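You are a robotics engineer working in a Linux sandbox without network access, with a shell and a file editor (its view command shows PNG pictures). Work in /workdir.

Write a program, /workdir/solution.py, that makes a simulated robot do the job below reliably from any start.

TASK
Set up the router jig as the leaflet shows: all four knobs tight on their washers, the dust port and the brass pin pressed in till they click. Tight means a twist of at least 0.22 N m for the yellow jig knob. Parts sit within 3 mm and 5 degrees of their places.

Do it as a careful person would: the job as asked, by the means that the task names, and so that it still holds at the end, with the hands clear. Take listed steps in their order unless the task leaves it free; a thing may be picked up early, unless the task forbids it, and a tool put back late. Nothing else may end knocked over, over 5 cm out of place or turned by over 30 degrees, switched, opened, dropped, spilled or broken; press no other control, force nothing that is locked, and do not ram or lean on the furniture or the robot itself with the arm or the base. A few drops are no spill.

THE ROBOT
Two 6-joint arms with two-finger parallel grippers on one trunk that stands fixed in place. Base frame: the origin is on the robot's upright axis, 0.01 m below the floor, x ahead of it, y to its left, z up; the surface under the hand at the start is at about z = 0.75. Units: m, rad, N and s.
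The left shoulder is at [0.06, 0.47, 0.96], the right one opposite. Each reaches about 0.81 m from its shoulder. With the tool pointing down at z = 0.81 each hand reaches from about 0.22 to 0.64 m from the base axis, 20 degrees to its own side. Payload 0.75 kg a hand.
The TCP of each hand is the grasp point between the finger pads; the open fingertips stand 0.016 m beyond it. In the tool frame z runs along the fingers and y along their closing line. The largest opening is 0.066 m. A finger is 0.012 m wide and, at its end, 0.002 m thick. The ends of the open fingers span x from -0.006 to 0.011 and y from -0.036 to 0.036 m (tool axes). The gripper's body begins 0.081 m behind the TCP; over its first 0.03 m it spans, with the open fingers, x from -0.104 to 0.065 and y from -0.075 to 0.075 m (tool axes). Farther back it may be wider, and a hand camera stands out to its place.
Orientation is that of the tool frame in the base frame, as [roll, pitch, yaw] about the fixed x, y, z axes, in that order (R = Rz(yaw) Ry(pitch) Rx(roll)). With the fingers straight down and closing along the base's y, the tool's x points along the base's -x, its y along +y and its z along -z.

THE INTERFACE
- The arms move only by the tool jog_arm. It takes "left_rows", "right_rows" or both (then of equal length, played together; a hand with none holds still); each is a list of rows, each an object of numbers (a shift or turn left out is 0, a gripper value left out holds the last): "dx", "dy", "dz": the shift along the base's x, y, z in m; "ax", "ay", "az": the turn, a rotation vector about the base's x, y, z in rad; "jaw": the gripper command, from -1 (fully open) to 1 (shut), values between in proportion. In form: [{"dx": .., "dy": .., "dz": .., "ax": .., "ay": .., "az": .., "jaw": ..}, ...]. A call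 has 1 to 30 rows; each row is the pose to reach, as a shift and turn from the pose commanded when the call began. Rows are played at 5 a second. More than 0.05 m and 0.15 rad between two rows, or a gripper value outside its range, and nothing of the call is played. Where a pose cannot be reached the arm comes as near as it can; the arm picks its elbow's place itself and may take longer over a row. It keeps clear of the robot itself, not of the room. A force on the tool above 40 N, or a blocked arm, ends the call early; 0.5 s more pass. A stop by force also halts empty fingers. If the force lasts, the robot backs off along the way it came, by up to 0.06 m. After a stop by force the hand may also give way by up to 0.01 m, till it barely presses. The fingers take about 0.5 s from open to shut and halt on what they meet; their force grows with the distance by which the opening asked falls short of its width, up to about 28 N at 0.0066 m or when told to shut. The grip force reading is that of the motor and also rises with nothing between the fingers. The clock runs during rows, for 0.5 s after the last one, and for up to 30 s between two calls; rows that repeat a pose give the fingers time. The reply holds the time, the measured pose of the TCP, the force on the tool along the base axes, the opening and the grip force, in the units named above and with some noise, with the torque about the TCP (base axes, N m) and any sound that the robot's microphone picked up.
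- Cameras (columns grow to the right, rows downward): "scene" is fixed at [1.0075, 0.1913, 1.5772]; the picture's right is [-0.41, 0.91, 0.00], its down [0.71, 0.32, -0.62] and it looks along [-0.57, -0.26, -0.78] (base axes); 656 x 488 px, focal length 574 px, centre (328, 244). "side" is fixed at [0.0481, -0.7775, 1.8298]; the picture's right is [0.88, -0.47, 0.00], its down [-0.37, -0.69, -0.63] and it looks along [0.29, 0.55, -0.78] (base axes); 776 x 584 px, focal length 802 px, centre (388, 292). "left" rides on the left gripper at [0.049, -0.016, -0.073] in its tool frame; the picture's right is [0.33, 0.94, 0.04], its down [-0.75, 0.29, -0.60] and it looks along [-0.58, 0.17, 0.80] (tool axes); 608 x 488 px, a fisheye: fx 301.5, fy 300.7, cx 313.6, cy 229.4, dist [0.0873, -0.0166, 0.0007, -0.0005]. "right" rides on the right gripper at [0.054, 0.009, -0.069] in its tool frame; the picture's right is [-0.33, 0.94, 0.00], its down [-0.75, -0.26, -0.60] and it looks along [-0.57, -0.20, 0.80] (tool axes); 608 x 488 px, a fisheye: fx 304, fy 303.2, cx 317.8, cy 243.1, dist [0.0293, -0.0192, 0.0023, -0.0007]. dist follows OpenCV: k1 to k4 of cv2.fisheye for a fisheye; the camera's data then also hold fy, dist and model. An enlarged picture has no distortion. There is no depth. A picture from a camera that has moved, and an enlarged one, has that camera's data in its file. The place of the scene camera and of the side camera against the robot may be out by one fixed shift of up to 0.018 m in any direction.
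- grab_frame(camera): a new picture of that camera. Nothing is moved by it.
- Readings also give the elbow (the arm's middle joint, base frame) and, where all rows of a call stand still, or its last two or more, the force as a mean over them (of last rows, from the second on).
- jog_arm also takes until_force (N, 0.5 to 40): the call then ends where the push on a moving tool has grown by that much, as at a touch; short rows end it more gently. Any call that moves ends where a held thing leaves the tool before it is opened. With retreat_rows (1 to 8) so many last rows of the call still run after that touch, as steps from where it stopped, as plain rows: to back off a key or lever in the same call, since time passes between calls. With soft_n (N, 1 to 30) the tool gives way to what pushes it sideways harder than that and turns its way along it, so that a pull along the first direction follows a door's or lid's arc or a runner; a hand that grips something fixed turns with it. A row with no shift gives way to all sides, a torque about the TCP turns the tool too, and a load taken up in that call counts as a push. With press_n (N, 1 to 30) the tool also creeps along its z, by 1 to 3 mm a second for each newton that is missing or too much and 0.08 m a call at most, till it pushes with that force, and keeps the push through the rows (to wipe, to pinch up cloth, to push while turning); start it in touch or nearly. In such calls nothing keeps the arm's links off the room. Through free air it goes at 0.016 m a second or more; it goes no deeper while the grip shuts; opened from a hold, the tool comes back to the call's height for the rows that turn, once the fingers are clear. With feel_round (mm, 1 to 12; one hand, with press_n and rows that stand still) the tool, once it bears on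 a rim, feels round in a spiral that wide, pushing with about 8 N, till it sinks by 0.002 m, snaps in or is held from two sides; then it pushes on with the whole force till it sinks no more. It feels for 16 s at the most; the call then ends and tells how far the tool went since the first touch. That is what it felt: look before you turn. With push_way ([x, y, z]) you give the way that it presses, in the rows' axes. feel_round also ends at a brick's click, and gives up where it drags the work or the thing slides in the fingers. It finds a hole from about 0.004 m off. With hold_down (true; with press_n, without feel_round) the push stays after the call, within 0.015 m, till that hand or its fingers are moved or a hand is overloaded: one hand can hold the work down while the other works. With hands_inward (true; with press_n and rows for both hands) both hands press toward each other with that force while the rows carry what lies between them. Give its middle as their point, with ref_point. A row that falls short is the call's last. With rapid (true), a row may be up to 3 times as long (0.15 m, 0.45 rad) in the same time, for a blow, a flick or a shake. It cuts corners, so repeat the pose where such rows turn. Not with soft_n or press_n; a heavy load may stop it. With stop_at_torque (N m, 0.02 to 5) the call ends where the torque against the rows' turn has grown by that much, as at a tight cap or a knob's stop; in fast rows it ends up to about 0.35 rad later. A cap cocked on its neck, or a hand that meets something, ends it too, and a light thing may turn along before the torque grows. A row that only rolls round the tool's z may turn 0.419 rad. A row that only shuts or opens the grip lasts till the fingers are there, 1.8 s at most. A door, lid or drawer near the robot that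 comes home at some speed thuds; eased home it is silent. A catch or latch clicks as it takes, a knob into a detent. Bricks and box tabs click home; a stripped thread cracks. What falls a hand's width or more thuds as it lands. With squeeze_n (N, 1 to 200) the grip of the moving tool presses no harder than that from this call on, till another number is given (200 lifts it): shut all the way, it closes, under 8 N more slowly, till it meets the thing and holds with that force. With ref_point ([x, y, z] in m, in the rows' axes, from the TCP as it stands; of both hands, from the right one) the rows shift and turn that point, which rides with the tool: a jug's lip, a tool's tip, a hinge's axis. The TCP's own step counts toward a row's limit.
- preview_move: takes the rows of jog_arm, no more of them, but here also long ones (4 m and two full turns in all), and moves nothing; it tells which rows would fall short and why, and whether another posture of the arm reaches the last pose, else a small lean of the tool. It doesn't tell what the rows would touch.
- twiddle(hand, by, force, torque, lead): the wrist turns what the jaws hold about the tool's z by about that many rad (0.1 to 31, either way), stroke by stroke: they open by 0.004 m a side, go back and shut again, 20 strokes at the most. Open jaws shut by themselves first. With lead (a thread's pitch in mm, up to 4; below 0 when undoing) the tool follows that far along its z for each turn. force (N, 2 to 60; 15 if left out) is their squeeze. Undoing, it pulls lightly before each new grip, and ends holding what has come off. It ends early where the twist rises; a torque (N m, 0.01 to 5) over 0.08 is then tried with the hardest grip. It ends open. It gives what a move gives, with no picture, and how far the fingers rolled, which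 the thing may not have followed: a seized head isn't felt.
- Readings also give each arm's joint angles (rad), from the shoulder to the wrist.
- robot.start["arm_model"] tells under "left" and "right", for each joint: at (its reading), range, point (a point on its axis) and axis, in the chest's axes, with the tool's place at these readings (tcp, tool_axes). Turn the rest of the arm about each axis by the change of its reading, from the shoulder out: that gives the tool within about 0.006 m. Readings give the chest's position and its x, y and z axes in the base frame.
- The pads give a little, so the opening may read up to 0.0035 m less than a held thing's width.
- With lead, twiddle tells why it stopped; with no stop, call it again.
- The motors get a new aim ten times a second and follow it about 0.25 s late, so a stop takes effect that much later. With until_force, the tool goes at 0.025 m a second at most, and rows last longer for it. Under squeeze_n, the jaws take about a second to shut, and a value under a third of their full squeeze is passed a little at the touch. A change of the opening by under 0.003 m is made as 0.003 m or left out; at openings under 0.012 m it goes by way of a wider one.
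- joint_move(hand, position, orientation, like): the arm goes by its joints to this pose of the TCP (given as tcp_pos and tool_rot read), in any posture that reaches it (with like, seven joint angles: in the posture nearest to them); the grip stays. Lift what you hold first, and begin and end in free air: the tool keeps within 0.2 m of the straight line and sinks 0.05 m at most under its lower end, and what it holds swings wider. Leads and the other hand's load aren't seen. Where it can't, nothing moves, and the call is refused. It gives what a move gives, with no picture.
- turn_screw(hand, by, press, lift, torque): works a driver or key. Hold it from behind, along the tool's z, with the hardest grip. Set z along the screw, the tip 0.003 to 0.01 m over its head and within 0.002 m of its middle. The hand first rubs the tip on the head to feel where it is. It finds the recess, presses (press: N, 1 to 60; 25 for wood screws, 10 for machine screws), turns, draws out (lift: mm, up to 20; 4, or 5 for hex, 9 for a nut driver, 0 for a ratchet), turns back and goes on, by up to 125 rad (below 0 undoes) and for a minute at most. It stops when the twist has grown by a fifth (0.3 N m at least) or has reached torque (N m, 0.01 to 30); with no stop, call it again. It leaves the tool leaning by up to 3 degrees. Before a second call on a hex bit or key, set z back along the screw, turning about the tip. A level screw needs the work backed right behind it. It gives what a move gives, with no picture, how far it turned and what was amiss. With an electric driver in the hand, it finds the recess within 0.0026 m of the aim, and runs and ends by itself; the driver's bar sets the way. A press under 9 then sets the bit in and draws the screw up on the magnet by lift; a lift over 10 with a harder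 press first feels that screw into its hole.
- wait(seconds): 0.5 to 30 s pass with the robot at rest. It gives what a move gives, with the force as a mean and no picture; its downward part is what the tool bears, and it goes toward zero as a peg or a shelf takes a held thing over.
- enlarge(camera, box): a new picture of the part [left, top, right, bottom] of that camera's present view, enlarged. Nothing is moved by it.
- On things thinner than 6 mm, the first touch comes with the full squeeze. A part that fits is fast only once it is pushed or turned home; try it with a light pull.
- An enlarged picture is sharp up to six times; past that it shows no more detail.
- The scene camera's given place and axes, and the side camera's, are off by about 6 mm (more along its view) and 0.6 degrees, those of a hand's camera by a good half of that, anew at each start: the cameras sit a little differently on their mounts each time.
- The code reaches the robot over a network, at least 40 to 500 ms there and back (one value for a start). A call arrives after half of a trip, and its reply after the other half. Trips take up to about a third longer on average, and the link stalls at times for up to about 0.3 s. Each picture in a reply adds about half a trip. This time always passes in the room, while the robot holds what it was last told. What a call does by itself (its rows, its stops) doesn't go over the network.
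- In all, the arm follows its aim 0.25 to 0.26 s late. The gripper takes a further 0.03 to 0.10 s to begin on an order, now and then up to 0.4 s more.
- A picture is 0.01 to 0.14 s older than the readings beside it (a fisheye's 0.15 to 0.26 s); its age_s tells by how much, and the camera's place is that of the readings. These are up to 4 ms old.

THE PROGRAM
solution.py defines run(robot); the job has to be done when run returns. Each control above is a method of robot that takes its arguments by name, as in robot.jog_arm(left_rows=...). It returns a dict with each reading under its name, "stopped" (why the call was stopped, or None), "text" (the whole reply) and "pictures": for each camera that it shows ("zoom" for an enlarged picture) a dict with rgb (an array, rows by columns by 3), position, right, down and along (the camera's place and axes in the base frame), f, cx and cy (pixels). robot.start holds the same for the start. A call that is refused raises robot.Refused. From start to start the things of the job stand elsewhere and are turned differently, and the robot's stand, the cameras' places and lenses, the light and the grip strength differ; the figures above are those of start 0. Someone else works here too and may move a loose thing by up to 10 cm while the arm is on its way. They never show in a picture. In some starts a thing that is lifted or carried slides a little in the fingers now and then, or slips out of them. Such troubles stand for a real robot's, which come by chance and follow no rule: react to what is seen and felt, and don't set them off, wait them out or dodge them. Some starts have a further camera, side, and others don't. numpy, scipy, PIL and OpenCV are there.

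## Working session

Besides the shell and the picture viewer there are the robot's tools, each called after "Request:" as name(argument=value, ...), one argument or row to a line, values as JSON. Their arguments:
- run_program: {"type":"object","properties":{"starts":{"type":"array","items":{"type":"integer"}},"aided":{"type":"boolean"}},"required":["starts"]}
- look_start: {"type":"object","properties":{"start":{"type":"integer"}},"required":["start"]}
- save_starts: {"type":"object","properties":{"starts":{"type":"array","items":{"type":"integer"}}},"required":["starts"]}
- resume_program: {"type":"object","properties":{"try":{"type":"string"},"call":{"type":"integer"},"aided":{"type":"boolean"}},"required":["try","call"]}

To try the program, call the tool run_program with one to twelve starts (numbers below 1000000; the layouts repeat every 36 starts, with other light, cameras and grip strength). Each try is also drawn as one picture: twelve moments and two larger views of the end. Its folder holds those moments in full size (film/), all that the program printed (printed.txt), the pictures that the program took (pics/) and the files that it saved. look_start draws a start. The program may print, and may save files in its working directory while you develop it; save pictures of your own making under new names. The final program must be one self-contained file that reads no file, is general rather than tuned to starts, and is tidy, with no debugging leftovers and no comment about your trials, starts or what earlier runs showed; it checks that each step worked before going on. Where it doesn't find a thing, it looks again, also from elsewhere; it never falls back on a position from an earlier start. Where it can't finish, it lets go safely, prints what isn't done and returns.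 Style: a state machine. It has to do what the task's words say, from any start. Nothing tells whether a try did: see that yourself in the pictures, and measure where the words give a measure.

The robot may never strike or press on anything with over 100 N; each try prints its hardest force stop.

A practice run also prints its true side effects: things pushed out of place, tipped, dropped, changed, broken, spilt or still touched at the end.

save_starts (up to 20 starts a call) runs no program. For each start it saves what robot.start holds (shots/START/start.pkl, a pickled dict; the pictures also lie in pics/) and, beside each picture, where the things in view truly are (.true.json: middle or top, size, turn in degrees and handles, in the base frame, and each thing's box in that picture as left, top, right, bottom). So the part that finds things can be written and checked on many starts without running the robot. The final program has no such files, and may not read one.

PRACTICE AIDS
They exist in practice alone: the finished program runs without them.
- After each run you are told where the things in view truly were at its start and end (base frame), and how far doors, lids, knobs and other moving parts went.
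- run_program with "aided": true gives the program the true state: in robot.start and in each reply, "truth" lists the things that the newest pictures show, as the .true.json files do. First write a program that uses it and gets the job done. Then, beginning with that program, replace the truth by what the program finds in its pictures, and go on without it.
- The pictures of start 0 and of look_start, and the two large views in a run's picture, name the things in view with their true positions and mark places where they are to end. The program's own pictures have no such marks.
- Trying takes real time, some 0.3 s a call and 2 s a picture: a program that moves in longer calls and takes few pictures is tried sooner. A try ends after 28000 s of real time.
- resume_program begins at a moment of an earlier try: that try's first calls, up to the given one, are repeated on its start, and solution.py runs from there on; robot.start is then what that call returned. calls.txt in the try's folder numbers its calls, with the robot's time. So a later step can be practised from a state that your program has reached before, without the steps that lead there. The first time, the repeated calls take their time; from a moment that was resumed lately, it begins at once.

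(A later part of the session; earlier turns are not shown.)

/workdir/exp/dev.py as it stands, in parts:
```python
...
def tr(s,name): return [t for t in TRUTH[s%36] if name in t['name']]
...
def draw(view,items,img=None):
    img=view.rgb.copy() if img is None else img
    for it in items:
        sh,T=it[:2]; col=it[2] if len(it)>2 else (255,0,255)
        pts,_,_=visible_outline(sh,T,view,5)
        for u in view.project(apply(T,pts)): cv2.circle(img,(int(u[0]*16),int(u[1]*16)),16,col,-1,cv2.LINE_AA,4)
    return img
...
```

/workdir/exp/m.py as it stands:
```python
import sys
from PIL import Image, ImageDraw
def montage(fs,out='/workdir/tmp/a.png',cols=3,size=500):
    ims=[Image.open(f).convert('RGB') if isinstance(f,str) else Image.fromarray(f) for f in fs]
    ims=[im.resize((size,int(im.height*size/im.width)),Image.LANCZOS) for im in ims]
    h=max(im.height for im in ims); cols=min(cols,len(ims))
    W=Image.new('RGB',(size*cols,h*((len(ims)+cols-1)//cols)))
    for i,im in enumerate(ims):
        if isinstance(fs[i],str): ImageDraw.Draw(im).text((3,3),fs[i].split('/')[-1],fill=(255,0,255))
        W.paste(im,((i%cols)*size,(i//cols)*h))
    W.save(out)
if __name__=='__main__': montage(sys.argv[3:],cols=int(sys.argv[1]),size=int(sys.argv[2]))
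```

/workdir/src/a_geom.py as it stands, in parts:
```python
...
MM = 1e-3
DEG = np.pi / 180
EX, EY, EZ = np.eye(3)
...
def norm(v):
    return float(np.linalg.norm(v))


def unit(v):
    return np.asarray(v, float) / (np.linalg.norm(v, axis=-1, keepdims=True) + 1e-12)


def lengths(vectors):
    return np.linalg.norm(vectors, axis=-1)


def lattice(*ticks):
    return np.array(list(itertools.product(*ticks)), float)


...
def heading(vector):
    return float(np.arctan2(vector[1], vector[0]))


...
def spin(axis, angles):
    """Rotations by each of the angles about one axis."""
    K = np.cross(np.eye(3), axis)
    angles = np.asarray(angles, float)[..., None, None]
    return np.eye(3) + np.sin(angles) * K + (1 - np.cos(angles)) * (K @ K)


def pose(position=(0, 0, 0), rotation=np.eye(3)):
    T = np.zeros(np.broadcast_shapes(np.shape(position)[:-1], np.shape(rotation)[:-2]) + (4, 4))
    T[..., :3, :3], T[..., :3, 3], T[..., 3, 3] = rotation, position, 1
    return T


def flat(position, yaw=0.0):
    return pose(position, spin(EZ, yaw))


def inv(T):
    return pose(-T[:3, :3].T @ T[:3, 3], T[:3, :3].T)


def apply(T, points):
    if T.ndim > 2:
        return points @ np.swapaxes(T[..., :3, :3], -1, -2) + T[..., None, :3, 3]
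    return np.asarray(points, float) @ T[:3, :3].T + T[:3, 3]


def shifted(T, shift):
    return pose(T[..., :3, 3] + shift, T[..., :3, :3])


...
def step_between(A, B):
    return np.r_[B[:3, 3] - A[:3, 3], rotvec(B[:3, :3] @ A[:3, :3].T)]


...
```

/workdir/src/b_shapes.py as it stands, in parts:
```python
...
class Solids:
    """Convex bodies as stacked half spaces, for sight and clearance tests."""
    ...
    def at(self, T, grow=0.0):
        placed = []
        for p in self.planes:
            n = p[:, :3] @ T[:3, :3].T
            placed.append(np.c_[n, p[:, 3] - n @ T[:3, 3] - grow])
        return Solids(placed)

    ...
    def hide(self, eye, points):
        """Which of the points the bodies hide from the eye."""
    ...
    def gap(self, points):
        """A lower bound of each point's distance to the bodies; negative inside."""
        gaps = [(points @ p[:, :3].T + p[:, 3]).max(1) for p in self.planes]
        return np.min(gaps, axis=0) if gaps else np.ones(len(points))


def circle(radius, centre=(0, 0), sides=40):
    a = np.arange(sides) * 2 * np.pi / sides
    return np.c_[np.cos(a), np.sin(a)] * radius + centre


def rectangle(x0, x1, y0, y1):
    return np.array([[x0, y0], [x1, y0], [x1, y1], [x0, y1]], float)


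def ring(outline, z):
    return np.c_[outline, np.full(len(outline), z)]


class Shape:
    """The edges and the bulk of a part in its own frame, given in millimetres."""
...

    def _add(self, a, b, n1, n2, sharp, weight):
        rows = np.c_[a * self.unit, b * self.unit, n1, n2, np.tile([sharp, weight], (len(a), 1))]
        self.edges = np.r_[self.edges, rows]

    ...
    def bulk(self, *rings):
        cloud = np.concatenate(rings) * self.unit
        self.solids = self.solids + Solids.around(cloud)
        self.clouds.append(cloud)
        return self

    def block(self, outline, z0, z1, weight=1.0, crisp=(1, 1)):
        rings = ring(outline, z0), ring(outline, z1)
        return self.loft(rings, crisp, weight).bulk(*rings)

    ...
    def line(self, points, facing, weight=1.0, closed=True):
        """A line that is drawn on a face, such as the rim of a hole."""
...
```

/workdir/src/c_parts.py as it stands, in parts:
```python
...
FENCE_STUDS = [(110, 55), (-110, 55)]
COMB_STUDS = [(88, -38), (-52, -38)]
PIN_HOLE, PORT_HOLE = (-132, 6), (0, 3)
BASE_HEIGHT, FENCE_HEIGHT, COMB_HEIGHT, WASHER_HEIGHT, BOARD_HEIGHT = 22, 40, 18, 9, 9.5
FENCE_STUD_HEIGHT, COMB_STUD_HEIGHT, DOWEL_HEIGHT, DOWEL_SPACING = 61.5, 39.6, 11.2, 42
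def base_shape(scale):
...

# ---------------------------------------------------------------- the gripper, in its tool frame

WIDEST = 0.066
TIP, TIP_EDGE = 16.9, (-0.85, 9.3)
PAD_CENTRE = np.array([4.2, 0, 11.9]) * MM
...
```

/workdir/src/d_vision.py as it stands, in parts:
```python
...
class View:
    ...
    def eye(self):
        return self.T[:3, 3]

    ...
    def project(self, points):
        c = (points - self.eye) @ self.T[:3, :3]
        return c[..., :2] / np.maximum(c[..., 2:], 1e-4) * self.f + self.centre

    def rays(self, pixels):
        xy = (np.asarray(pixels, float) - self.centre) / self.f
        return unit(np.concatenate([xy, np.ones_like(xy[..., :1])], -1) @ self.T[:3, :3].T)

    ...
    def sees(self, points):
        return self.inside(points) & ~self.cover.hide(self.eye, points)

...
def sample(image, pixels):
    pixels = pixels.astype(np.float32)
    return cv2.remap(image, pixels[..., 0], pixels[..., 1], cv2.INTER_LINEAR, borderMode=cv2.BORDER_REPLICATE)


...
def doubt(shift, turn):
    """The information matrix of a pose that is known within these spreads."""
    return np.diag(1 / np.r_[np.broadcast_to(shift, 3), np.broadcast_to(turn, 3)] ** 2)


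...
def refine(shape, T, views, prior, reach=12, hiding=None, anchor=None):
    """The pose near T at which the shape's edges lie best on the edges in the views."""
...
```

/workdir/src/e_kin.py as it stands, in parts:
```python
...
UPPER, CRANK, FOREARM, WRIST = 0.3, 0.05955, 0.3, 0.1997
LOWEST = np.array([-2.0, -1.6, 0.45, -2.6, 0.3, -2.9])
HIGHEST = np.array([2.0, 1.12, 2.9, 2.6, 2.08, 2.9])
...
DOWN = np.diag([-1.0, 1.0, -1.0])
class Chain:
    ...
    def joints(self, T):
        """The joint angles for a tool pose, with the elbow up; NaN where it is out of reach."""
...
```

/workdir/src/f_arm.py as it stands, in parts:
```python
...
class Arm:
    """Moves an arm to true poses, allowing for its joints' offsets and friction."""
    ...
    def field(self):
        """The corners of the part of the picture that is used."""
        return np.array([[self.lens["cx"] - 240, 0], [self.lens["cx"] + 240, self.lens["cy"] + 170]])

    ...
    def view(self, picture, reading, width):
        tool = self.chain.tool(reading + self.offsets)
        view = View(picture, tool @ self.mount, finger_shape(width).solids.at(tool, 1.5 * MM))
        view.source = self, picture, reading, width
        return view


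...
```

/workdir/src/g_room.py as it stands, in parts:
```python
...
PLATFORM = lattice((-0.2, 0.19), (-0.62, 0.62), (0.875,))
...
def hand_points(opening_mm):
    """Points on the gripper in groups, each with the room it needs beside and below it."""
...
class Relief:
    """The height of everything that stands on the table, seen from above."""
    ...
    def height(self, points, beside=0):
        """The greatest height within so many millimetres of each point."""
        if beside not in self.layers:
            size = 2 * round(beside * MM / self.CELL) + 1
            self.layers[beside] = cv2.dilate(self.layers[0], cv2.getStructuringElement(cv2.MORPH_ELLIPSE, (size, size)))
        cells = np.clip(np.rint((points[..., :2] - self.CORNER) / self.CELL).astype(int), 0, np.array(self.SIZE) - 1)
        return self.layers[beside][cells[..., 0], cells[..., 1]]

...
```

Request:
run_program(
  starts=[0,5],
  aided=true,
)

```text
start 0: the program ran to its end; ended at 138 s after 60 calls; force stops 0; side effects: none; picture: runs/007_start0/film.png
truly, at the start (base frame, m): router jig base middle [0.492, -0.027, 0.799], turned -95.0 degrees; beech jig fence middle [0.345, 0.025, 0.778], turned -88.0 degrees; red feather comb middle [0.602, 0.259, 0.767], turned -141.0 degrees; red feather comb middle [0.409, 0.227, 0.767], turned 50.0 degrees; thick nylon washer middle [0.568, -0.207, 0.763], turned -71.0 degrees; thick nylon washer middle [0.255, -0.225, 0.754], turned -123.0 degrees; thick nylon washer middle [0.634, -0.077, 0.754], turned 143.0 degrees; thick nylon washer middle [0.322, -0.361, 0.763], turned 116.0 degrees; yellow jig knob middle [0.514, -0.353, 0.77], turned -177.0 degrees; yellow jig knob middle [0.597, -0.388, 0.76], turned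 30.0 degrees; yellow jig knob middle [0.384, -0.254, 0.77], turned -170.0 degrees; yellow jig knob middle [0.461, -0.231, 0.77], turned 97.0 degrees; dust port middle [0.493, 0.358, 0.772], turned 10.0 degrees; brass starting pin middle [0.313, 0.233, 0.765], turned 108.0 degrees; router jig parts board middle [0.441, -0.023, 0.76], turned -95.0 degrees
truly, at the end (base frame, m): router jig base middle [0.492, -0.027, 0.799], turned -95.0 degrees; beech jig fence middle [0.345, 0.025, 0.778], turned -88.0 degrees; red feather comb middle [0.602, 0.259, 0.767], turned -141.0 degrees; red feather comb middle [0.409, 0.227, 0.767], turned 50.0 degrees; thick nylon washer middle [0.568, -0.207, 0.763], turned -71.0 degrees; thick nylon washer middle [0.255, -0.225, 0.754], turned -123.0 degrees; thick nylon washer middle [0.634, -0.077, 0.754], turned 143.0 degrees; thick nylon washer middle [0.322, -0.361, 0.763], turned 116.0 degrees; yellow jig knob middle [0.514, -0.353, 0.77], turned -177.0 degrees; yellow jig knob middle [0.597, -0.388, 0.76], turned 30.0 degrees; yellow jig knob middle [0.384, -0.254, 0.77], turned -170.0 degrees; yellow jig knob middle [0.461, -0.231, 0.77], turned 97.0 degrees; dust port middle [0.493, 0.358, 0.772], turned 10.0 degrees; brass starting pin middle [0.313, 0.233, 0.765], turned 108.0 degrees
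18 scale 0.9341244716265127 0.9366666666666668 place [ 5.59  1.93 -0.84 10.98] rms 6.250457158528758 2 cpu 7.281231008 11.884725137
[ 11.38  12.33  -8.06 -49.97  -8.9   15.85   1.95  -1.36  -4.33   4.29  -7.83  -3.59]
[-16.9    2.8    0.26  48.99 -30.81   3.94   5.77  -1.92  -2.8   -0.28   7.54   3.23]

start 5: the program ran to its end; ended at 133 s after 56 calls; force stops 0; side effects: none; picture: runs/007_start5/film.png
truly, at the start (base frame, m): router jig base middle [0.585, 0.051, 0.789], turned 77.0 degrees; beech jig fence middle [0.377, -0.017, 0.767], turned 88.0 degrees; red feather comb middle [0.491, 0.383, 0.757], turned -22.0 degrees; red feather comb middle [0.392, 0.317, 0.757], turned -82.0 degrees; thick nylon washer middle [0.603, -0.207, 0.752], turned 149.0 degrees; thick nylon washer middle [0.352, -0.242, 0.752], turned 116.0 degrees; thick nylon washer middle [0.29, 0.064, 0.743], turned 16.0 degrees; thick nylon washer middle [0.581, -0.28, 0.752], turned -104.0 degrees; yellow jig knob middle [0.655, -0.166, 0.749], turned 115.0 degrees; yellow jig knob middle [0.301, -0.231, 0.75], turned -99.0 degrees; yellow jig knob middle [0.477, -0.405, 0.759], turned 35.0 degrees; yellow jig knob middle [0.423, -0.3, 0.759], turned -130.0 degrees; dust port middle [0.447, 0.186, 0.761], turned -29.0 degrees; brass starting pin middle [0.415, 0.032, 0.755], turned -61.0 degrees; router jig parts board middle [0.478, -0.02, 0.749], turned -92.0 degrees
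truly, at the end (base frame, m): router jig base middle [0.585, 0.051, 0.789], turned 77.0 degrees; beech jig fence middle [0.377, -0.017, 0.767], turned 88.0 degrees; red feather comb middle [0.491, 0.383, 0.757], turned -22.0 degrees; red feather comb middle [0.392, 0.317, 0.757], turned -82.0 degrees; thick nylon washer middle [0.603, -0.207, 0.752], turned 149.0 degrees; thick nylon washer middle [0.352, -0.242, 0.752], turned 116.0 degrees; thick nylon washer middle [0.29, 0.064, 0.743], turned 16.0 degrees; thick nylon washer middle [0.581, -0.28, 0.752], turned -104.0 degrees; yellow jig knob middle [0.655, -0.166, 0.749], turned 115.0 degrees; yellow jig knob middle [0.301, -0.231, 0.75], turned -99.0 degrees; yellow jig knob middle [0.477, -0.405, 0.759], turned 35.0 degrees; yellow jig knob middle [0.423, -0.3, 0.759], turned -130.0 degrees; dust port middle [0.447, 0.186, 0.761], turned -29.0 degrees; brass starting pin middle [0.415, 0.032, 0.755], turned -61.0 degrees
17 scale 0.9644033454996813 0.9633333333333333 place [-0.38 -1.04 -0.44 -8.23] rms 1.1952192561360577 2 cpu 7.152029558 12.040029756
[ 29.11  -1.2   16.   -75.85 -35.68   5.33  -5.46   2.7    5.24  -1.14   4.53  -3.  ]
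[-8.37  1.49 -1.89 14.98 25.49 49.99 -5.04 -3.89  5.14  3.53  0.52  3.11]
```

```bash
cd /workdir && cat >> exp/dev.py <<'E'
def load(run):
    D=pickle.load(open(f'/workdir/runs/{run}/log.pkl','rb'))
    class R: start=D['start']
    arms={n:Arm(R,n) for n in('left','right')}
    for a,e in zip(arms.values(),D['errors']): a.errors=e
    views=[arms[n].view({**p,'rgb':cv2.imdecode(p['rgb'],1)},q,w) for n,p,q,w in D['views']]
    return D,arms,views
E
cat > /tmp/v.py <<'E'
exec(open('/workdir/exp/dev.py').read())
D,arms,V=load('007_start0'); B=flat(D['place'][:3],D['place'][3]); ims=[]
for v in V:
    f=refine(base_shape(D['scale']),B,[v],doubt(.02,.1),20); print(step_between(B,f.T)*1e3,round(f.support,2),f.points,v.rgb.shape,round(v.f))
    im=draw(v,[(base_shape(D['scale']),B)])
    g=lattice(range(0,608,12),range(0,600,12)); h=v.cover.hide(v.eye,v.eye+v.rays(g)*.3)
    for u in g[h]: cv2.circle(im,(int(u[0]),int(u[1])),2,(0,255,255),-1)
    ims.append(im)
montage(ims[:20],cols=5,size=380)
E
python3 /tmp/v.py
```

```text
[ 0.66 -2.44 -0.93 -7.9   3.68 -4.28] 0.85 138 (608, 608, 3) 255
[  0.88  -0.18  -3.06 -29.37 -10.19 -12.94] 0.85 10 (608, 608, 3) 255
[0.48 1.39 0.24 5.64 3.65 1.29] 0.92 172 (608, 608, 3) 255
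[-0.45  0.33 -0.11  2.58  1.31 -1.94] 0.93 197 (608, 608, 3) 255
[  0.96   0.97  -0.3    0.4  -10.87   0.33] 0.86 249 (608, 608, 3) 255
[-0.14 -0.3   0.23 -4.92  1.53 -2.88] 0.9 290 (608, 608, 3) 255
[ 0.41  0.86 -0.07 -4.02  2.44  3.42] 0.91 242 (608, 608, 3) 255
[-0.66 -0.19 -0.76 -1.41  1.26 -1.13] 0.86 324 (608, 608, 3) 255
[-0.47  0.08 -0.83  3.4   5.17 -0.51] 0.85 326 (608, 608, 3) 255
[ 0.24 -0.21  0.61  4.5   5.38 -0.16] 0.86 284 (608, 608, 3) 255
[-0.11  0.6   0.16  3.19  6.46  1.11] 0.87 209 (608, 608, 3) 255
[  1.69  -0.15   0.27   0.36 -16.13   3.29] 0.89 17 (608, 608, 3) 213
[  0.89   4.28  -9.85  21.22 -11.24   2.8 ] 0.95 42 (608, 608, 3) 213
[ 0.4  -0.46 -0.78  5.38  7.33  1.81] 0.89 181 (608, 608, 3) 213
[-0.27 -0.22 -0.44  2.12 -1.39  1.77] 0.85 213 (608, 608, 3) 213
[ 0.21  0.37  0.39 -0.81 -1.83  1.91] 0.93 190 (608, 608, 3) 213
[-0.01  0.17 -0.15  1.28  0.27 -3.97] 0.92 211 (608, 608, 3) 213
[ 0.98  0.44 -1.03  6.82  2.63  3.1 ] 0.86 230 (608, 608, 3) 213
[-0.2  -0.47 -0.54 -0.84  2.02 -0.34] 0.94 193 (608, 608, 3) 213
[ 0.02  0.88 -0.05  0.7   9.96 -0.38] 0.86 241 (608, 608, 3) 213
[-0.19  0.63  0.17 -2.43  0.88  1.75] 0.92 219 (608, 608, 3) 213
[ 0.39 -0.5  -0.11 -3.84  0.6   1.68] 0.93 204 (608, 608, 3) 213
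```

View /workdir/tmp/a.png

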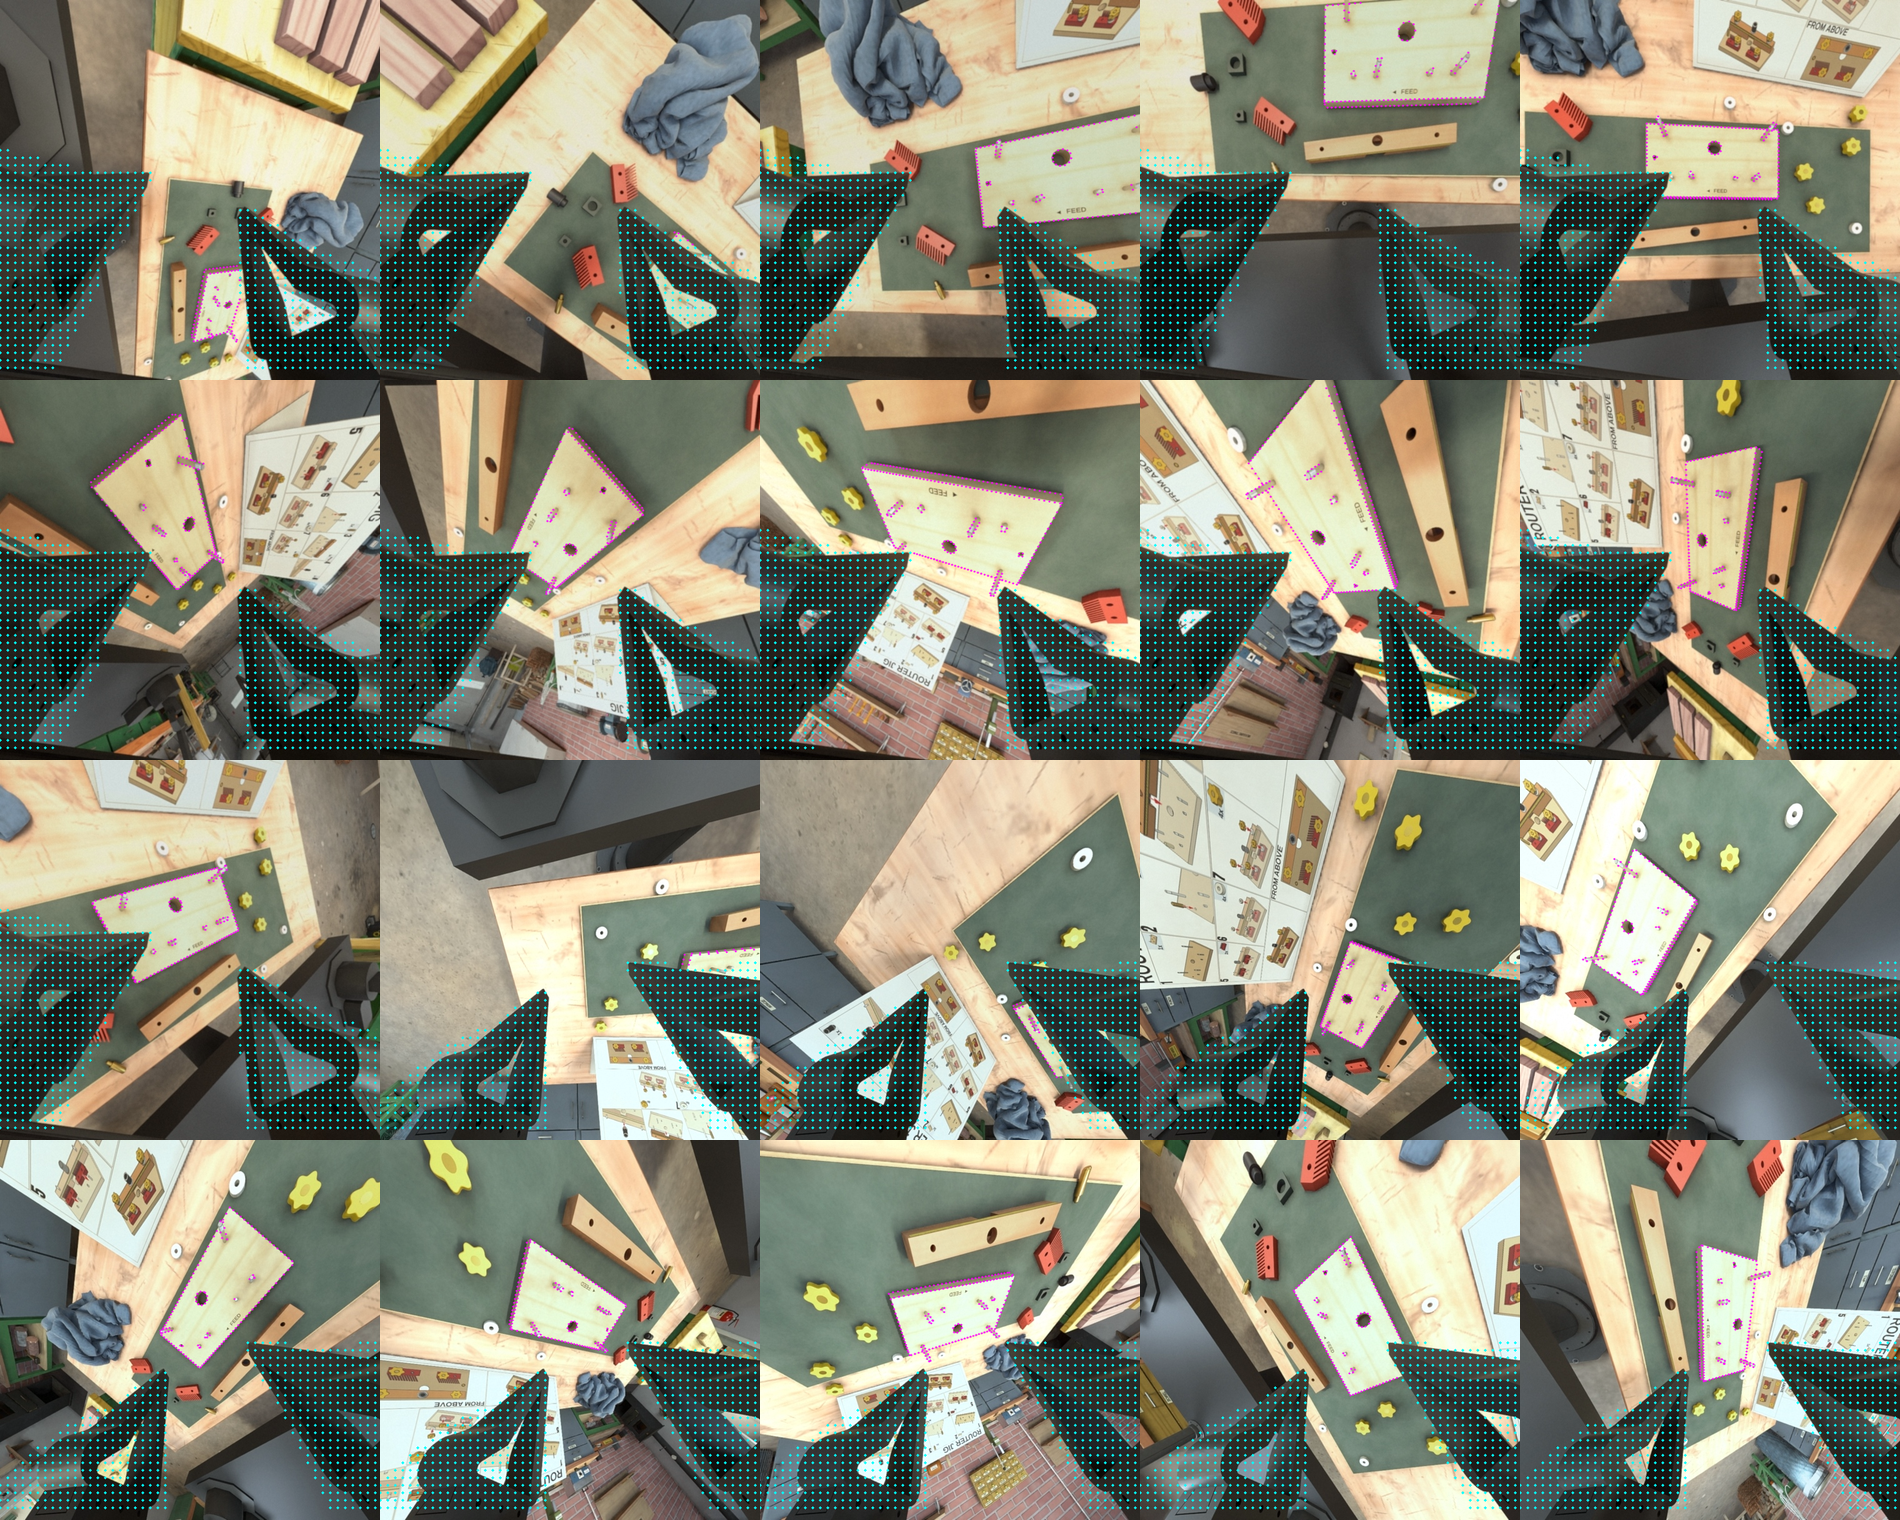

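```bash
cd /workdir && cat >> src/c_parts.py <<'E'


# ---------------------------------------------------------------- kinds of parts and their seats

ROUND = 24
ON_SIDE = spin(EY, np.pi / 2)


@dataclass(frozen=True)
class Grip:
    """The deepest point of a pinch, the width there, and a frame with y across the pinch and z toward the hand."""
    point: tuple
    width: float
    cost: float = 0.0
    frame: np.ndarray = field(default_factory=lambda: np.eye(3))


@dataclass(frozen=True, eq=False)
class Kind:
    name: str
    build: object
    sides: int
    grips: tuple
    rest: np.ndarray = field(default_factory=lambda: np.eye(3))


BASE = Kind("base", base_shape, 1, ())
PIN = Kind("brass pin", pin_shape, ROUND, (Grip((-5.5, 0, 20), 14, 0, ON_SIDE), Grip((0, 0, 14), 14)), ON_SIDE.T)
PORT = Kind("dust port", port_shape, ROUND, (Grip((-6, 0, 21), 27, 0, ON_SIDE), Grip((0, 0, 16), 27)),
            spin(EY, -93.8 * DEG))
FENCE = Kind("fence", fence_shape, 1, (Grip((0, 0, 27), 34), Grip((-27, 0, 24), 34, 3), Grip((27, 0, 24), 34, 3)))
COMB = Kind("comb", comb_shape, 1, (Grip((-21, 11, 4), 54), Grip((-21, 11, 10), 54, 2)))
WASHER = Kind("washer", washer_shape, ROUND, (Grip((0, 0, 1.5), 28), Grip((0, 0, 4), 28, 3)))
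KNOB = Kind("knob", knob_shape, 6, (Grip((0, 0, 11), 36.4),))


@functools.lru_cache(maxsize=40)
def shape_of(kind, scale):
    return kind.build(scale)


def pinches(point, frame, leans):
    """Tool poses that put the fingertips' lowest corner at the point, leaning about the line of the pinch."""
    lean, flip = lattice(leans, (0, np.pi)).T
    rotations = spin(EY, lean) @ spin(EZ, flip) @ DOWN
    corners = np.array([(x, 0, TIP) for x in TIP_EDGE]) * MM
    positions = -rotations @ PAD_CENTRE
    positions[:, 2] = -(corners @ np.swapaxes(rotations, 1, 2))[..., 2].min(1)
    return pose(point, frame) @ pose(positions, rotations)


@functools.lru_cache(maxsize=40)
def grasps_of(kind, scale):
    """The tool's poses on a part of this kind, with the width and the cost of each."""
    poses, widths, costs = [], [], []
    body = hand_points(0)[2][0]
    for grip in kind.grips:
        tools = pinches(np.array(grip.point) * scale * MM, grip.frame, np.arange(-50, 51, 5) * DEG)
        free = [T for T in tools if shape_of(kind, scale).solids.gap(apply(T, body)).min() > 8 * MM]
        poses += free
        widths += [grip.width * scale * MM] * len(free)
        costs += [grip.cost] * len(free)
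    return np.array(poses), np.array(widths), np.array(costs)


@dataclass(eq=False)
class Seat:
    """A part's place on the base, and how far it slides down its guide to get there."""
    kind: Kind
    spot: tuple
    depth: float
    part: object = None
    done: bool = False


@dataclass(eq=False)
class Part:
    kind: Kind
    T: np.ndarray
    failures: int = 0


def seats_in_order():
    stacks = [((x, y), FENCE_HEIGHT, FENCE_STUD_HEIGHT) for x, y in FENCE_STUDS]
    stacks += [((x, y), COMB_HEIGHT, COMB_STUD_HEIGHT) for x, y in COMB_STUDS]
    fence_y = FENCE_STUDS[0][1]
    seats = [Seat(PIN, (*PIN_HOLE, 0), 11), Seat(FENCE, (0, fence_y, 0), FENCE_STUD_HEIGHT),
             Seat(PORT, (PORT_HOLE[0], fence_y + PORT_HOLE[1], FENCE_HEIGHT), 10)]
    seats += [Seat(COMB, (*spot, 0), COMB_STUD_HEIGHT) for spot in COMB_STUDS]
    seats += [Seat(WASHER, (*spot, z), top - z) for spot, z, top in stacks]
    return seats + [Seat(KNOB, (*spot, z + WASHER_HEIGHT), top - z - WASHER_HEIGHT) for spot, z, top in stacks]
E
python3 - <<'E'
p='/workdir/src/b_shapes.py'; s=open(p).read()
s=s.replace('''    def _add(''','''    @functools.cached_property
    def points(self):
        """Points all over the edges, a few millimetres apart."""
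        points = np.concatenate([np.linspace(e[:3], e[3:6], int(norm(e[:3] - e[3:6]) / (6 * MM)) + 2) for e in self.edges])
        return points[np.unique(np.round(points / (6 * MM)), axis=0, return_index=True)[1]]

    def _add(''')
open(p,'w').write(s)
E
cat > /tmp/v.py <<'E'
exec(open('/workdir/exp/dev.py').read())
# board + holders, from calibrated views
out=[]
for run,s in(('007_start0',0),('007_start5',5)):
    D,arms,V=load(run); b=tr(s,'board')[0]; sc=D['scale']; z=D['place'][2]-.022*sc
    T=flat([*b['centre'][:2],z],b['yaw']*DEG); print(b,sc,z)
    X,Y=np.meshgrid(np.arange(-460,460,1.),np.arange(230,-230,-1.))
    for h in (0,12):
        P=apply(T,np.dstack([X,Y,X*0+h]).reshape(-1,3)*sc*MM); acc=np.zeros((len(P),3));wt=np.zeros(len(P))
        for v in V:
            w=v.sees(P)*(unit(v.eye-P)[:,2]/lengths(v.eye-P)*v.f/250)**8
            acc+=sample(v.rgb,v.project(P).reshape(*X.shape,2)).reshape(-1,3)*w[:,None];wt+=w
        im=(acc/(wt[:,None]+1e-9)).reshape(*X.shape,3).astype(np.uint8)
        if h:
            for g in range(-400,401,50): cv2.line(im,(g+460,0),(g+460,460),(255,255,255) if g else (0,255,255),1)
            for g in range(-200,201,50): cv2.line(im,(0,230-g),(920,230-g),(255,255,255) if g else (0,255,255),1)
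        out.append(im)
montage(out,cols=2,size=920)
E
python3 /tmp/v.py
```

```text
{'name': 'router jig parts board', 'centre': [0.441, -0.023, 0.76], 'size': [0.786, 0.309, 0.021], 'yaw': -95.0, 'tilt': 0, 'foot_top_z': [0.75, 0.77], 'box': [-57, -107, 484, 277]} 0.9341244716265127 0.7586127501847071
{'name': 'router jig parts board', 'centre': [0.478, -0.02, 0.749], 'size': [0.809, 0.318, 0.021], 'yaw': -92.0, 'tilt': 0, 'foot_top_z': [0.738, 0.76], 'box': [-82, -72, 397, 302]} 0.9644033454996813 0.747340058023833
```

View /workdir/tmp/a.png

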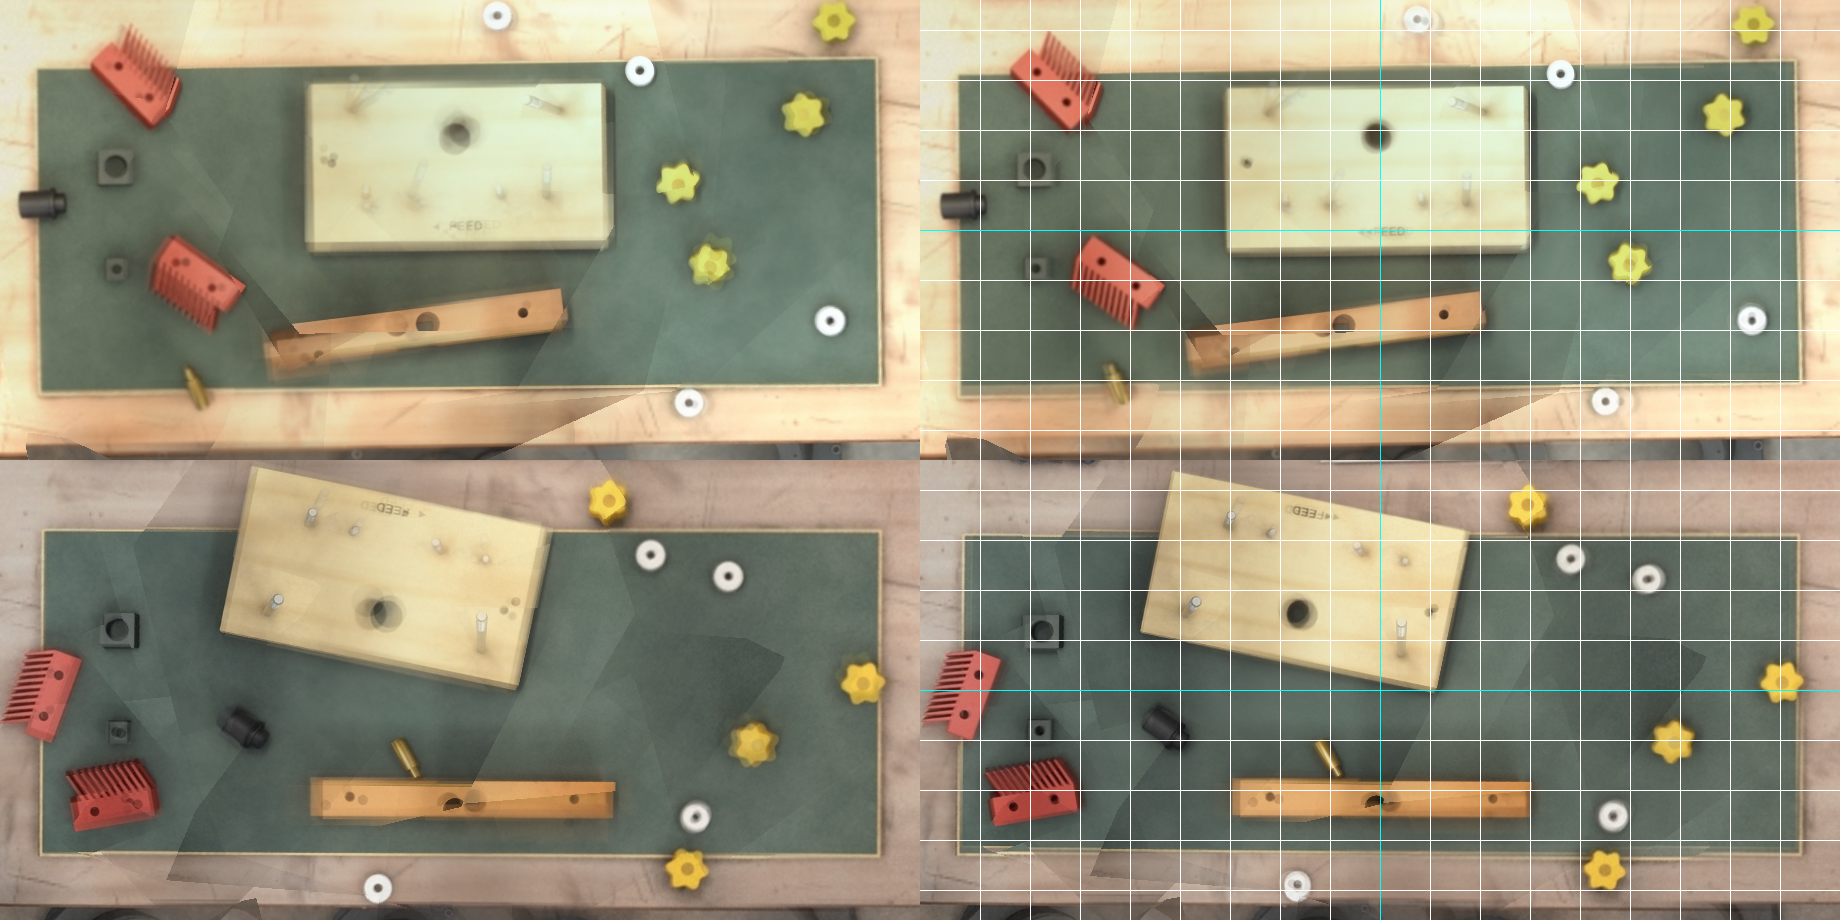

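```bash
cd /workdir && python3 - <<'E'
p='/workdir/src/c_parts.py'; s=open(p).read()
s=s.replace('''# ---------------------------------------------------------------- the gripper, in its tool frame''','''def board_shape(scale):
    shape = Shape(scale).bulk(*(ring(rectangle(-420, 420, -165, 165), z) for z in (-BOARD_HEIGHT, 0)))
    shape.line(ring(rectangle(-417, 417, -162, 162), 0.1), EZ)
    for y, half in ((60, 17), (-40, 11)):
        shape.block(rectangle(-340 - half, -340 + half, y - half, y + half), 0, 12.5, 0.3)
    return shape


# ---------------------------------------------------------------- the gripper, in its tool frame''')
s=s.replace('''BASE = Kind("base", base_shape, 1, ())
''','''BOARD = Kind("parts board", board_shape, 1, ())
BASE = Kind("base", base_shape, 1, ())
''')
open(p,'w').write(s)
E
cat > src/h_site.py <<'E'


# ---------------------------------------------------------------- what is known of the table

class Site:
    """Where the board, the base and the parts are believed to be."""

    def __init__(self, scale, board, base):
        self.scale, self.board, self.base = scale, board, base
        self.unit = scale * MM
        self.seats = seats_in_order()
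        self.loose = []
        self.strays = []

    @property
    def table(self):
        return self.board[2, 3] - BOARD_HEIGHT * self.unit

    def shape(self, kind):
        return shape_of(kind, self.scale)

    def goal(self, seat):
        return self.base @ pose(np.array(seat.spot) * self.unit)

    def middle(self, kind, T):
        corners = self.shape(kind).corners
        return apply(T, (corners.min(0) + corners.max(0)) / 2)

    def bodies(self, without=()):
        """The kind and the pose of everything on the board."""
        bodies = [(part.kind, part.T) for part in self.loose if part not in without]
        if BASE not in without:
            bodies += [(BASE, self.base)]
            bodies += [(seat.kind, self.goal(seat)) for seat in self.seats if seat.part and seat not in without]
        return bodies

    def solids(self, without=()):
        return sum((self.shape(kind).solids.at(T, 1.0 * MM) for kind, T in self.bodies(without)), Solids())

    def backdrop(self):
        """A stepped slope that stands for the leaflet and all else behind the board and the parts."""
        edge = self.shape(BOARD).corners[:, 1].max()
        reach = [np.array([[0, edge, 0]])] + [apply(inv(self.board) @ T, self.shape(k).corners) for k, T in self.bodies()]
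        reach = np.concatenate(reach + [apply(inv(self.board), np.reshape(self.strays, (-1, 3)))])
        clouds = []
        for x in np.arange(-0.66, 0.66, 0.03):
            foot = max(edge + 0.045, (reach[:, 1] + 0.02 - 0.3 * np.maximum(np.abs(reach[:, 0] - x) - 0.05, 0)).max())
            for z in (0.02, 0.05, 0.09, 0.13, 0.18, 0.23, 0.29):
                clouds.append(apply(self.board, lattice((x - 0.016, x + 0.016), (foot + 0.5 * (z - 0.02), 0.8), (z,))))
        return clouds

    def relief(self, without=()):
        bodies = [(BOARD, self.board)] + self.bodies(without)
        clouds = [apply(T, cloud) for kind, T in bodies for cloud in self.shape(kind).clouds]
        return Relief(self.table, clouds + self.backdrop() + [PLATFORM])
E
cat > src/j_plan.py <<'E'


# ---------------------------------------------------------------- choosing grasps and places

HOP = 6.0
FINGER_GAPS = ((5.5 * MM, 0.0), (2.8 * MM, 2.0))


def alike(T, sides):
    """The poses that differ from T only by a turn that leaves the part looking the same."""
    return T @ flat((0, 0, 0), np.arange(sides) * 2 * np.pi / sides)


def settled(kind, T):
    """A round part that lies on its side is turned so that its x points up."""
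    if kind.sides == ROUND and abs(T[2, 2]) < 0.97:
        return T @ flat((0, 0, 0), heading(T[2, :2]))
    return T


def tool_costs(arm, tools, width, relief, rise=0.0, most_lean=58 * DEG):
    """How awkward each tool pose is, infinite where it can't be taken, and the opening to come with."""
    shape, tools = tools.shape[:-2], tools.reshape(-1, 4, 4)
    costs, openings = np.full(len(tools), np.inf), np.zeros(len(tools))
    wrists = lengths(tools[:, :3, 3] - tools[:, :3, 2] * WRIST - arm.chain.shoulder)
    index = np.flatnonzero((-tools[:, 2, 2] >= np.cos(most_lean)) & (np.abs(tools[:, 2, 1]) < 0.3) & (wrists < 0.61))
    q = arm.joints(np.array([tools[index], shifted(tools[index], EZ * (rise + 8 * MM))]))
    margin = np.minimum(q - LOWEST, HIGHEST - q).min((0, 2))
    index, q, margin = index[margin > 0], q[0, margin > 0], margin[margin > 0]
    base = (1.5 * (1 - tools[index, 2, 2] ** 2) + 6 * np.abs(tools[index, 2, 1]) + 3 * np.exp(-margin / 0.07)
            + 0.1 * np.abs(q[:, 3]) + 0.05 * np.abs(q[:, 5]))
    for gap, extra in FINGER_GAPS:
        opening = min(width + 2 * gap, WIDEST)
        todo = costs[index] > base + extra
        room = relief.room(tools[index[todo]], opening)
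        cost = np.where(room > -2 * MM, base[todo] + extra + np.maximum(-room, 0) / MM, np.inf)
        better = cost < costs[index[todo]]
        costs[index[todo][better]], openings[index[todo][better]] = cost[better], opening
    return costs.reshape(shape), openings.reshape(shape)


@dataclass
class Move:
    """A grasp of one arm on a part, with the part's pose as that grasp has it."""
    cost: float
    arm: Arm
    T: np.ndarray
    grasp: np.ndarray
    opening: float
    width: float


class Planner:
    """Finds how a part gets to its seat, or out of the way, with as few put-downs as can be."""

    def __init__(self, site, arms, part, seat=None, keep_off=()):
        self.site, self.arms, self.part, self.seat, self.kind = site, arms, part, seat, part.kind
        self.keep_off = list(keep_off)
        self.relief = site.relief(without=[part])
        self.grasps, self.widths, self.extra = grasps_of(self.kind, site.scale)

    def costs(self, arm, poses, grasps=None, **limits):
        """The costs and the openings by pose and grasp."""
        tools = poses[..., None, :, :] @ (self.grasps if grasps is None else grasps)
        costs, openings = tool_costs(arm, tools, self.widths.max(), self.relief, **limits)
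        return costs + (self.extra if grasps is None else 0), openings

    def seating(self, arm, grasps=None):
        goals = alike(self.site.goal(self.seat), self.kind.sides)
        if self.kind is KNOB:
            goals = alike(self.site.goal(self.seat), ROUND)
            return goals, self.costs(arm, shifted(goals, EZ * self.seat.depth * self.site.unit), grasps, most_lean=4 * DEG)
        return goals, self.costs(arm, goals, grasps, rise=self.seat.depth * self.site.unit)

    @functools.cached_property
    def rests(self):
        """Free level places on the board, each as a group of equal poses, and their costs."""
        site, kind, shape = self.site, self.kind, self.site.shape(self.kind)
        upright = kind.rest[2, 2] > 0.9
        rest = pose(rotation=kind.rest)
        rest = shifted(rest, -site.middle(kind, rest) * [1, 1, 0] - EZ * apply(rest, shape.corners)[:, 2].min())
        turns = 1 if upright and kind.sides > 1 else 24 if kind is FENCE else 12
        step = 0.015 if kind is FENCE else 0.025 if turns == 1 else 0.035
        x, y, yaw = lattice(np.arange(-0.39, 0.391, step), np.arange(-0.135, 0.14, step), np.arange(turns) / turns).T
        poses = site.board @ flat(np.c_[x, y, 0 * x] * site.scale, yaw * 2 * np.pi) @ rest
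        probes = shape.points[::max(1, len(shape.points) // 80)]
        core = apply(poses, site.middle(kind, np.eye(4)) * 0.3 + probes * (0.7 if kind is FENCE else 1.0))
        level_ = site.board[2, 3]
        inside = (np.abs(apply(inv(site.board), core.reshape(-1, 3))[:, :2]) < np.array([412, 157]) * site.unit).all(1)
        poses = poses[inside.reshape(core.shape[:2]).all(1)]
        points = apply(poses, probes)
        banned = Relief(0, self.keep_off)
        free = [(self.relief.height(points, gap).max(1) < level_ + MM) & (banned.height(points, gap).max(1) == 0)
                for gap in (8, 20)]
        costs = (1.5 * ~free[1] + 2 * lengths(poses[:, :2, 3] - self.part.T[:2, 3]))[free[0]]
        poses = poses[free[0]]
        if len(poses) > 500:
            chosen = np.random.default_rng(self.part.failures).permutation(len(poses))[:500]
            poses, costs = poses[chosen], costs[chosen]
        return poses[:, None] @ alike(np.eye(4), ROUND if turns == 1 else 1), costs

    @functools.cached_property
    def onward(self):
        """What is left to pay from each resting place, and from each arm's each grasp if it is put down."""
        poses, place_costs = self.rests
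        if not len(poses):
            return place_costs, [np.full(len(self.grasps), np.inf) for _ in self.arms]
        tables = [self.costs(arm, poses)[0].min(1) for arm in self.arms]
        direct = [self.seating(arm)[1][0].min(0) for arm in self.arms] if self.seat else None
        left, by_grasp = place_costs, direct
        for _ in range(3 if self.seat else 1):
            if self.seat:
                left = place_costs + HOP + np.min([(t + g).min(1) for t, g in zip(tables, by_grasp)], axis=0)
            via = [(table + left[:, None]).min(0) for table in tables]
            by_grasp = np.minimum(direct, via) if self.seat else via
        return left, via

    def picks(self, T):
        """The ways to take the part up from T, the best first."""
        poses = alike(settled(self.kind, T), self.kind.sides)
        starts = [self.costs(arm, poses) for arm in self.arms]
        rests = [self.seating(arm)[1][0].min(0) if self.seat else np.inf for arm in self.arms]
        if min((costs + rest).min() for (costs, _), rest in zip(starts, rests)) > HOP + 2:
            rests = [np.minimum(rest, via) for rest, via in zip(rests, self.onward[1])]
        moves = []
        for arm, (costs, openings), rest in zip(self.arms, starts, rests):
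            totals = costs + rest
            for v, g in zip(*np.unravel_index(np.argsort(totals, axis=None)[:40], totals.shape)):
                if np.isfinite(totals[v, g]):
                    moves.append(Move(totals[v, g], arm, poses[v], self.grasps[g], openings[v, g], self.widths[g]))
        return sorted(moves, key=lambda move: move.cost)

    def destination(self, arm, grasp, allow_seat=True):
        """Where to take the part that is held so: its pose, the opening to leave with, and whether it is the seat."""
        best = (np.inf, None, None, False)
        if self.seat and allow_seat:
            goals, (costs, openings) = self.seating(arm, grasp[None])
            best = (costs.min(), goals[costs.argmin()], openings.flat[costs.argmin()], True)
        if best[0] > HOP + 2 and len(self.rests[0]):
            poses = self.rests[0]
            costs, openings = self.costs(arm, poses, grasp[None])
            costs = costs[..., 0] + np.minimum(self.onward[0], 60 + self.rests[1])[:, None]
            k = np.unravel_index(costs.argmin(), costs.shape)
            best = min(best, (costs[k], poses[k], openings[k][0], False), key=lambda option: option[0])
        return best[1:] if np.isfinite(best[0]) else None
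E
cat >> exp/dev.py <<'E'
KINDS={'pin':PIN,'port':PORT,'fence':FENCE,'comb':COMB,'washer':WASHER,'knob':KNOB}
def truth_site(s,flip=(0,0)):
    b=tr(s,'base')[0]; bd=tr(s,'board')[0]; sc=bd['size'][0]/.84; z=b['foot_top_z'][0]
    site=Site(sc,flat([*bd['centre'][:2],z],bd['yaw']*DEG),flat([*b['centre'][:2],z+.022*sc],b['yaw']*DEG))
    for n,k in KINDS.items():
        for t in tr(s,n):
            R=spin(EZ,t['yaw']*DEG)
            if k in(PIN,PORT): R=R@spin(EZ,np.pi*flip[0])@k.rest
            T=pose(rotation=R); site.loose.append(Part(k,shifted(T,t['centre']-site.middle(k,T))))
    return site
def dummy_arms():
    class R: start=pickle.load(open('/workdir/shots/0/start.pkl','rb'))
    return [Arm(R,n) for n in('left','right')]
E
cat > /tmp/v.py <<'E'
exec(open('/workdir/exp/dev.py').read())
arms=dummy_arms()
for k in KINDS.values(): print(k.name,len(grasps_of(k,.96)[0]),len(shape_of(k,.96).points))
for s in range(0,12):
    site=truth_site(s); B0=site.base; out=[]; t0=time.time()
    for seat in site.seats:
        site.base=B0 if seat.kind is PIN else flat([.45,0,B0[2,3]],np.sign(heading(B0[:,0]))*np.pi/2)
        ps=[p for p in site.loose if p.kind is seat.kind]; p=ps[0]
        if seat.kind is FENCE: site.base=flat([.47,0,B0[2,3]],np.sign(heading(B0[:,0]))*np.pi/2)
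        m=Planner(site,arms,p,seat).picks(p.T)
        out.append(f"{seat.kind.name[-4:]}:"+(f"{m[0].arm.name[0]}{m[0].cost:.0f}" if m else '--'))
        site.loose.remove(p); seat.part=p
    print(s,' '.join(out),round(time.time()-t0,1))
E
python3 /tmp/v.py
```

```text
brass pin 84 60
dust port 84 120
fence 96 267
comb 84 262
washer 84 48
knob 42 139
0  pin:l8 ence:r2 port:l2 comb:l8 comb:l0 sher:r0 sher:r6 sher:-- sher:r1 knob:r0 knob:r8 knob:r0 knob:r7 9.1
1  pin:l12 ence:r8 port:l2 comb:l1 comb:l0 sher:r0 sher:l2 sher:r0 sher:r1 knob:r0 knob:r9 knob:r0 knob:-- 5.0
2  pin:-- ence:l4 port:l8 comb:l8 comb:-- sher:r0 sher:r3 sher:r1 sher:r1 knob:r8 knob:r12 knob:r0 knob:r12 6.3
3  pin:l8 ence:r2 port:-- comb:l2 comb:l0 sher:r2 sher:r3 sher:r0 sher:l0 knob:r2 knob:r9 knob:r2 knob:r9 4.0
4  pin:l5 ence:r2 port:l8 comb:l2 comb:l0 sher:r1 sher:r5 sher:r0 sher:r1 knob:r8 knob:r11 knob:r0 knob:r11 4.7
5  pin:-- ence:r0 port:l4 comb:l0 comb:-- sher:r1 sher:r0 sher:l0 sher:r0 knob:r14 knob:r0 knob:r13 knob:r3 4.1
6  pin:l4 ence:l3 port:l4 comb:l10 comb:l0 sher:r0 sher:r4 sher:r0 sher:r1 knob:r0 knob:r17 knob:r0 knob:r17 4.1
7  pin:l6 ence:r3 port:l2 comb:-- comb:l1 sher:r1 sher:r4 sher:r0 sher:r1 knob:r0 knob:r17 knob:r0 knob:r17 3.8
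8  pin:l2 ence:l9 port:l2 comb:-- comb:l0 sher:r0 sher:-- sher:r0 sher:r1 knob:r1 knob:r20 knob:r0 knob:r12 7.3
9  pin:l8 ence:r3 port:l2 comb:l7 comb:l0 sher:r0 sher:r3 sher:-- sher:r1 knob:r0 knob:r9 knob:r0 knob:r7 10.1
10  pin:-- ence:r3 port:l3 comb:l8 comb:l5 sher:r0 sher:r9 sher:r0 sher:r1 knob:r0 knob:-- knob:r0 knob:r7 10.5
11  pin:l8 ence:r9 port:l8 comb:l1 comb:l0 sher:r0 sher:r3 sher:r0 sher:l1 knob:r1 knob:r7 knob:r0 knob:l1 4.1
```

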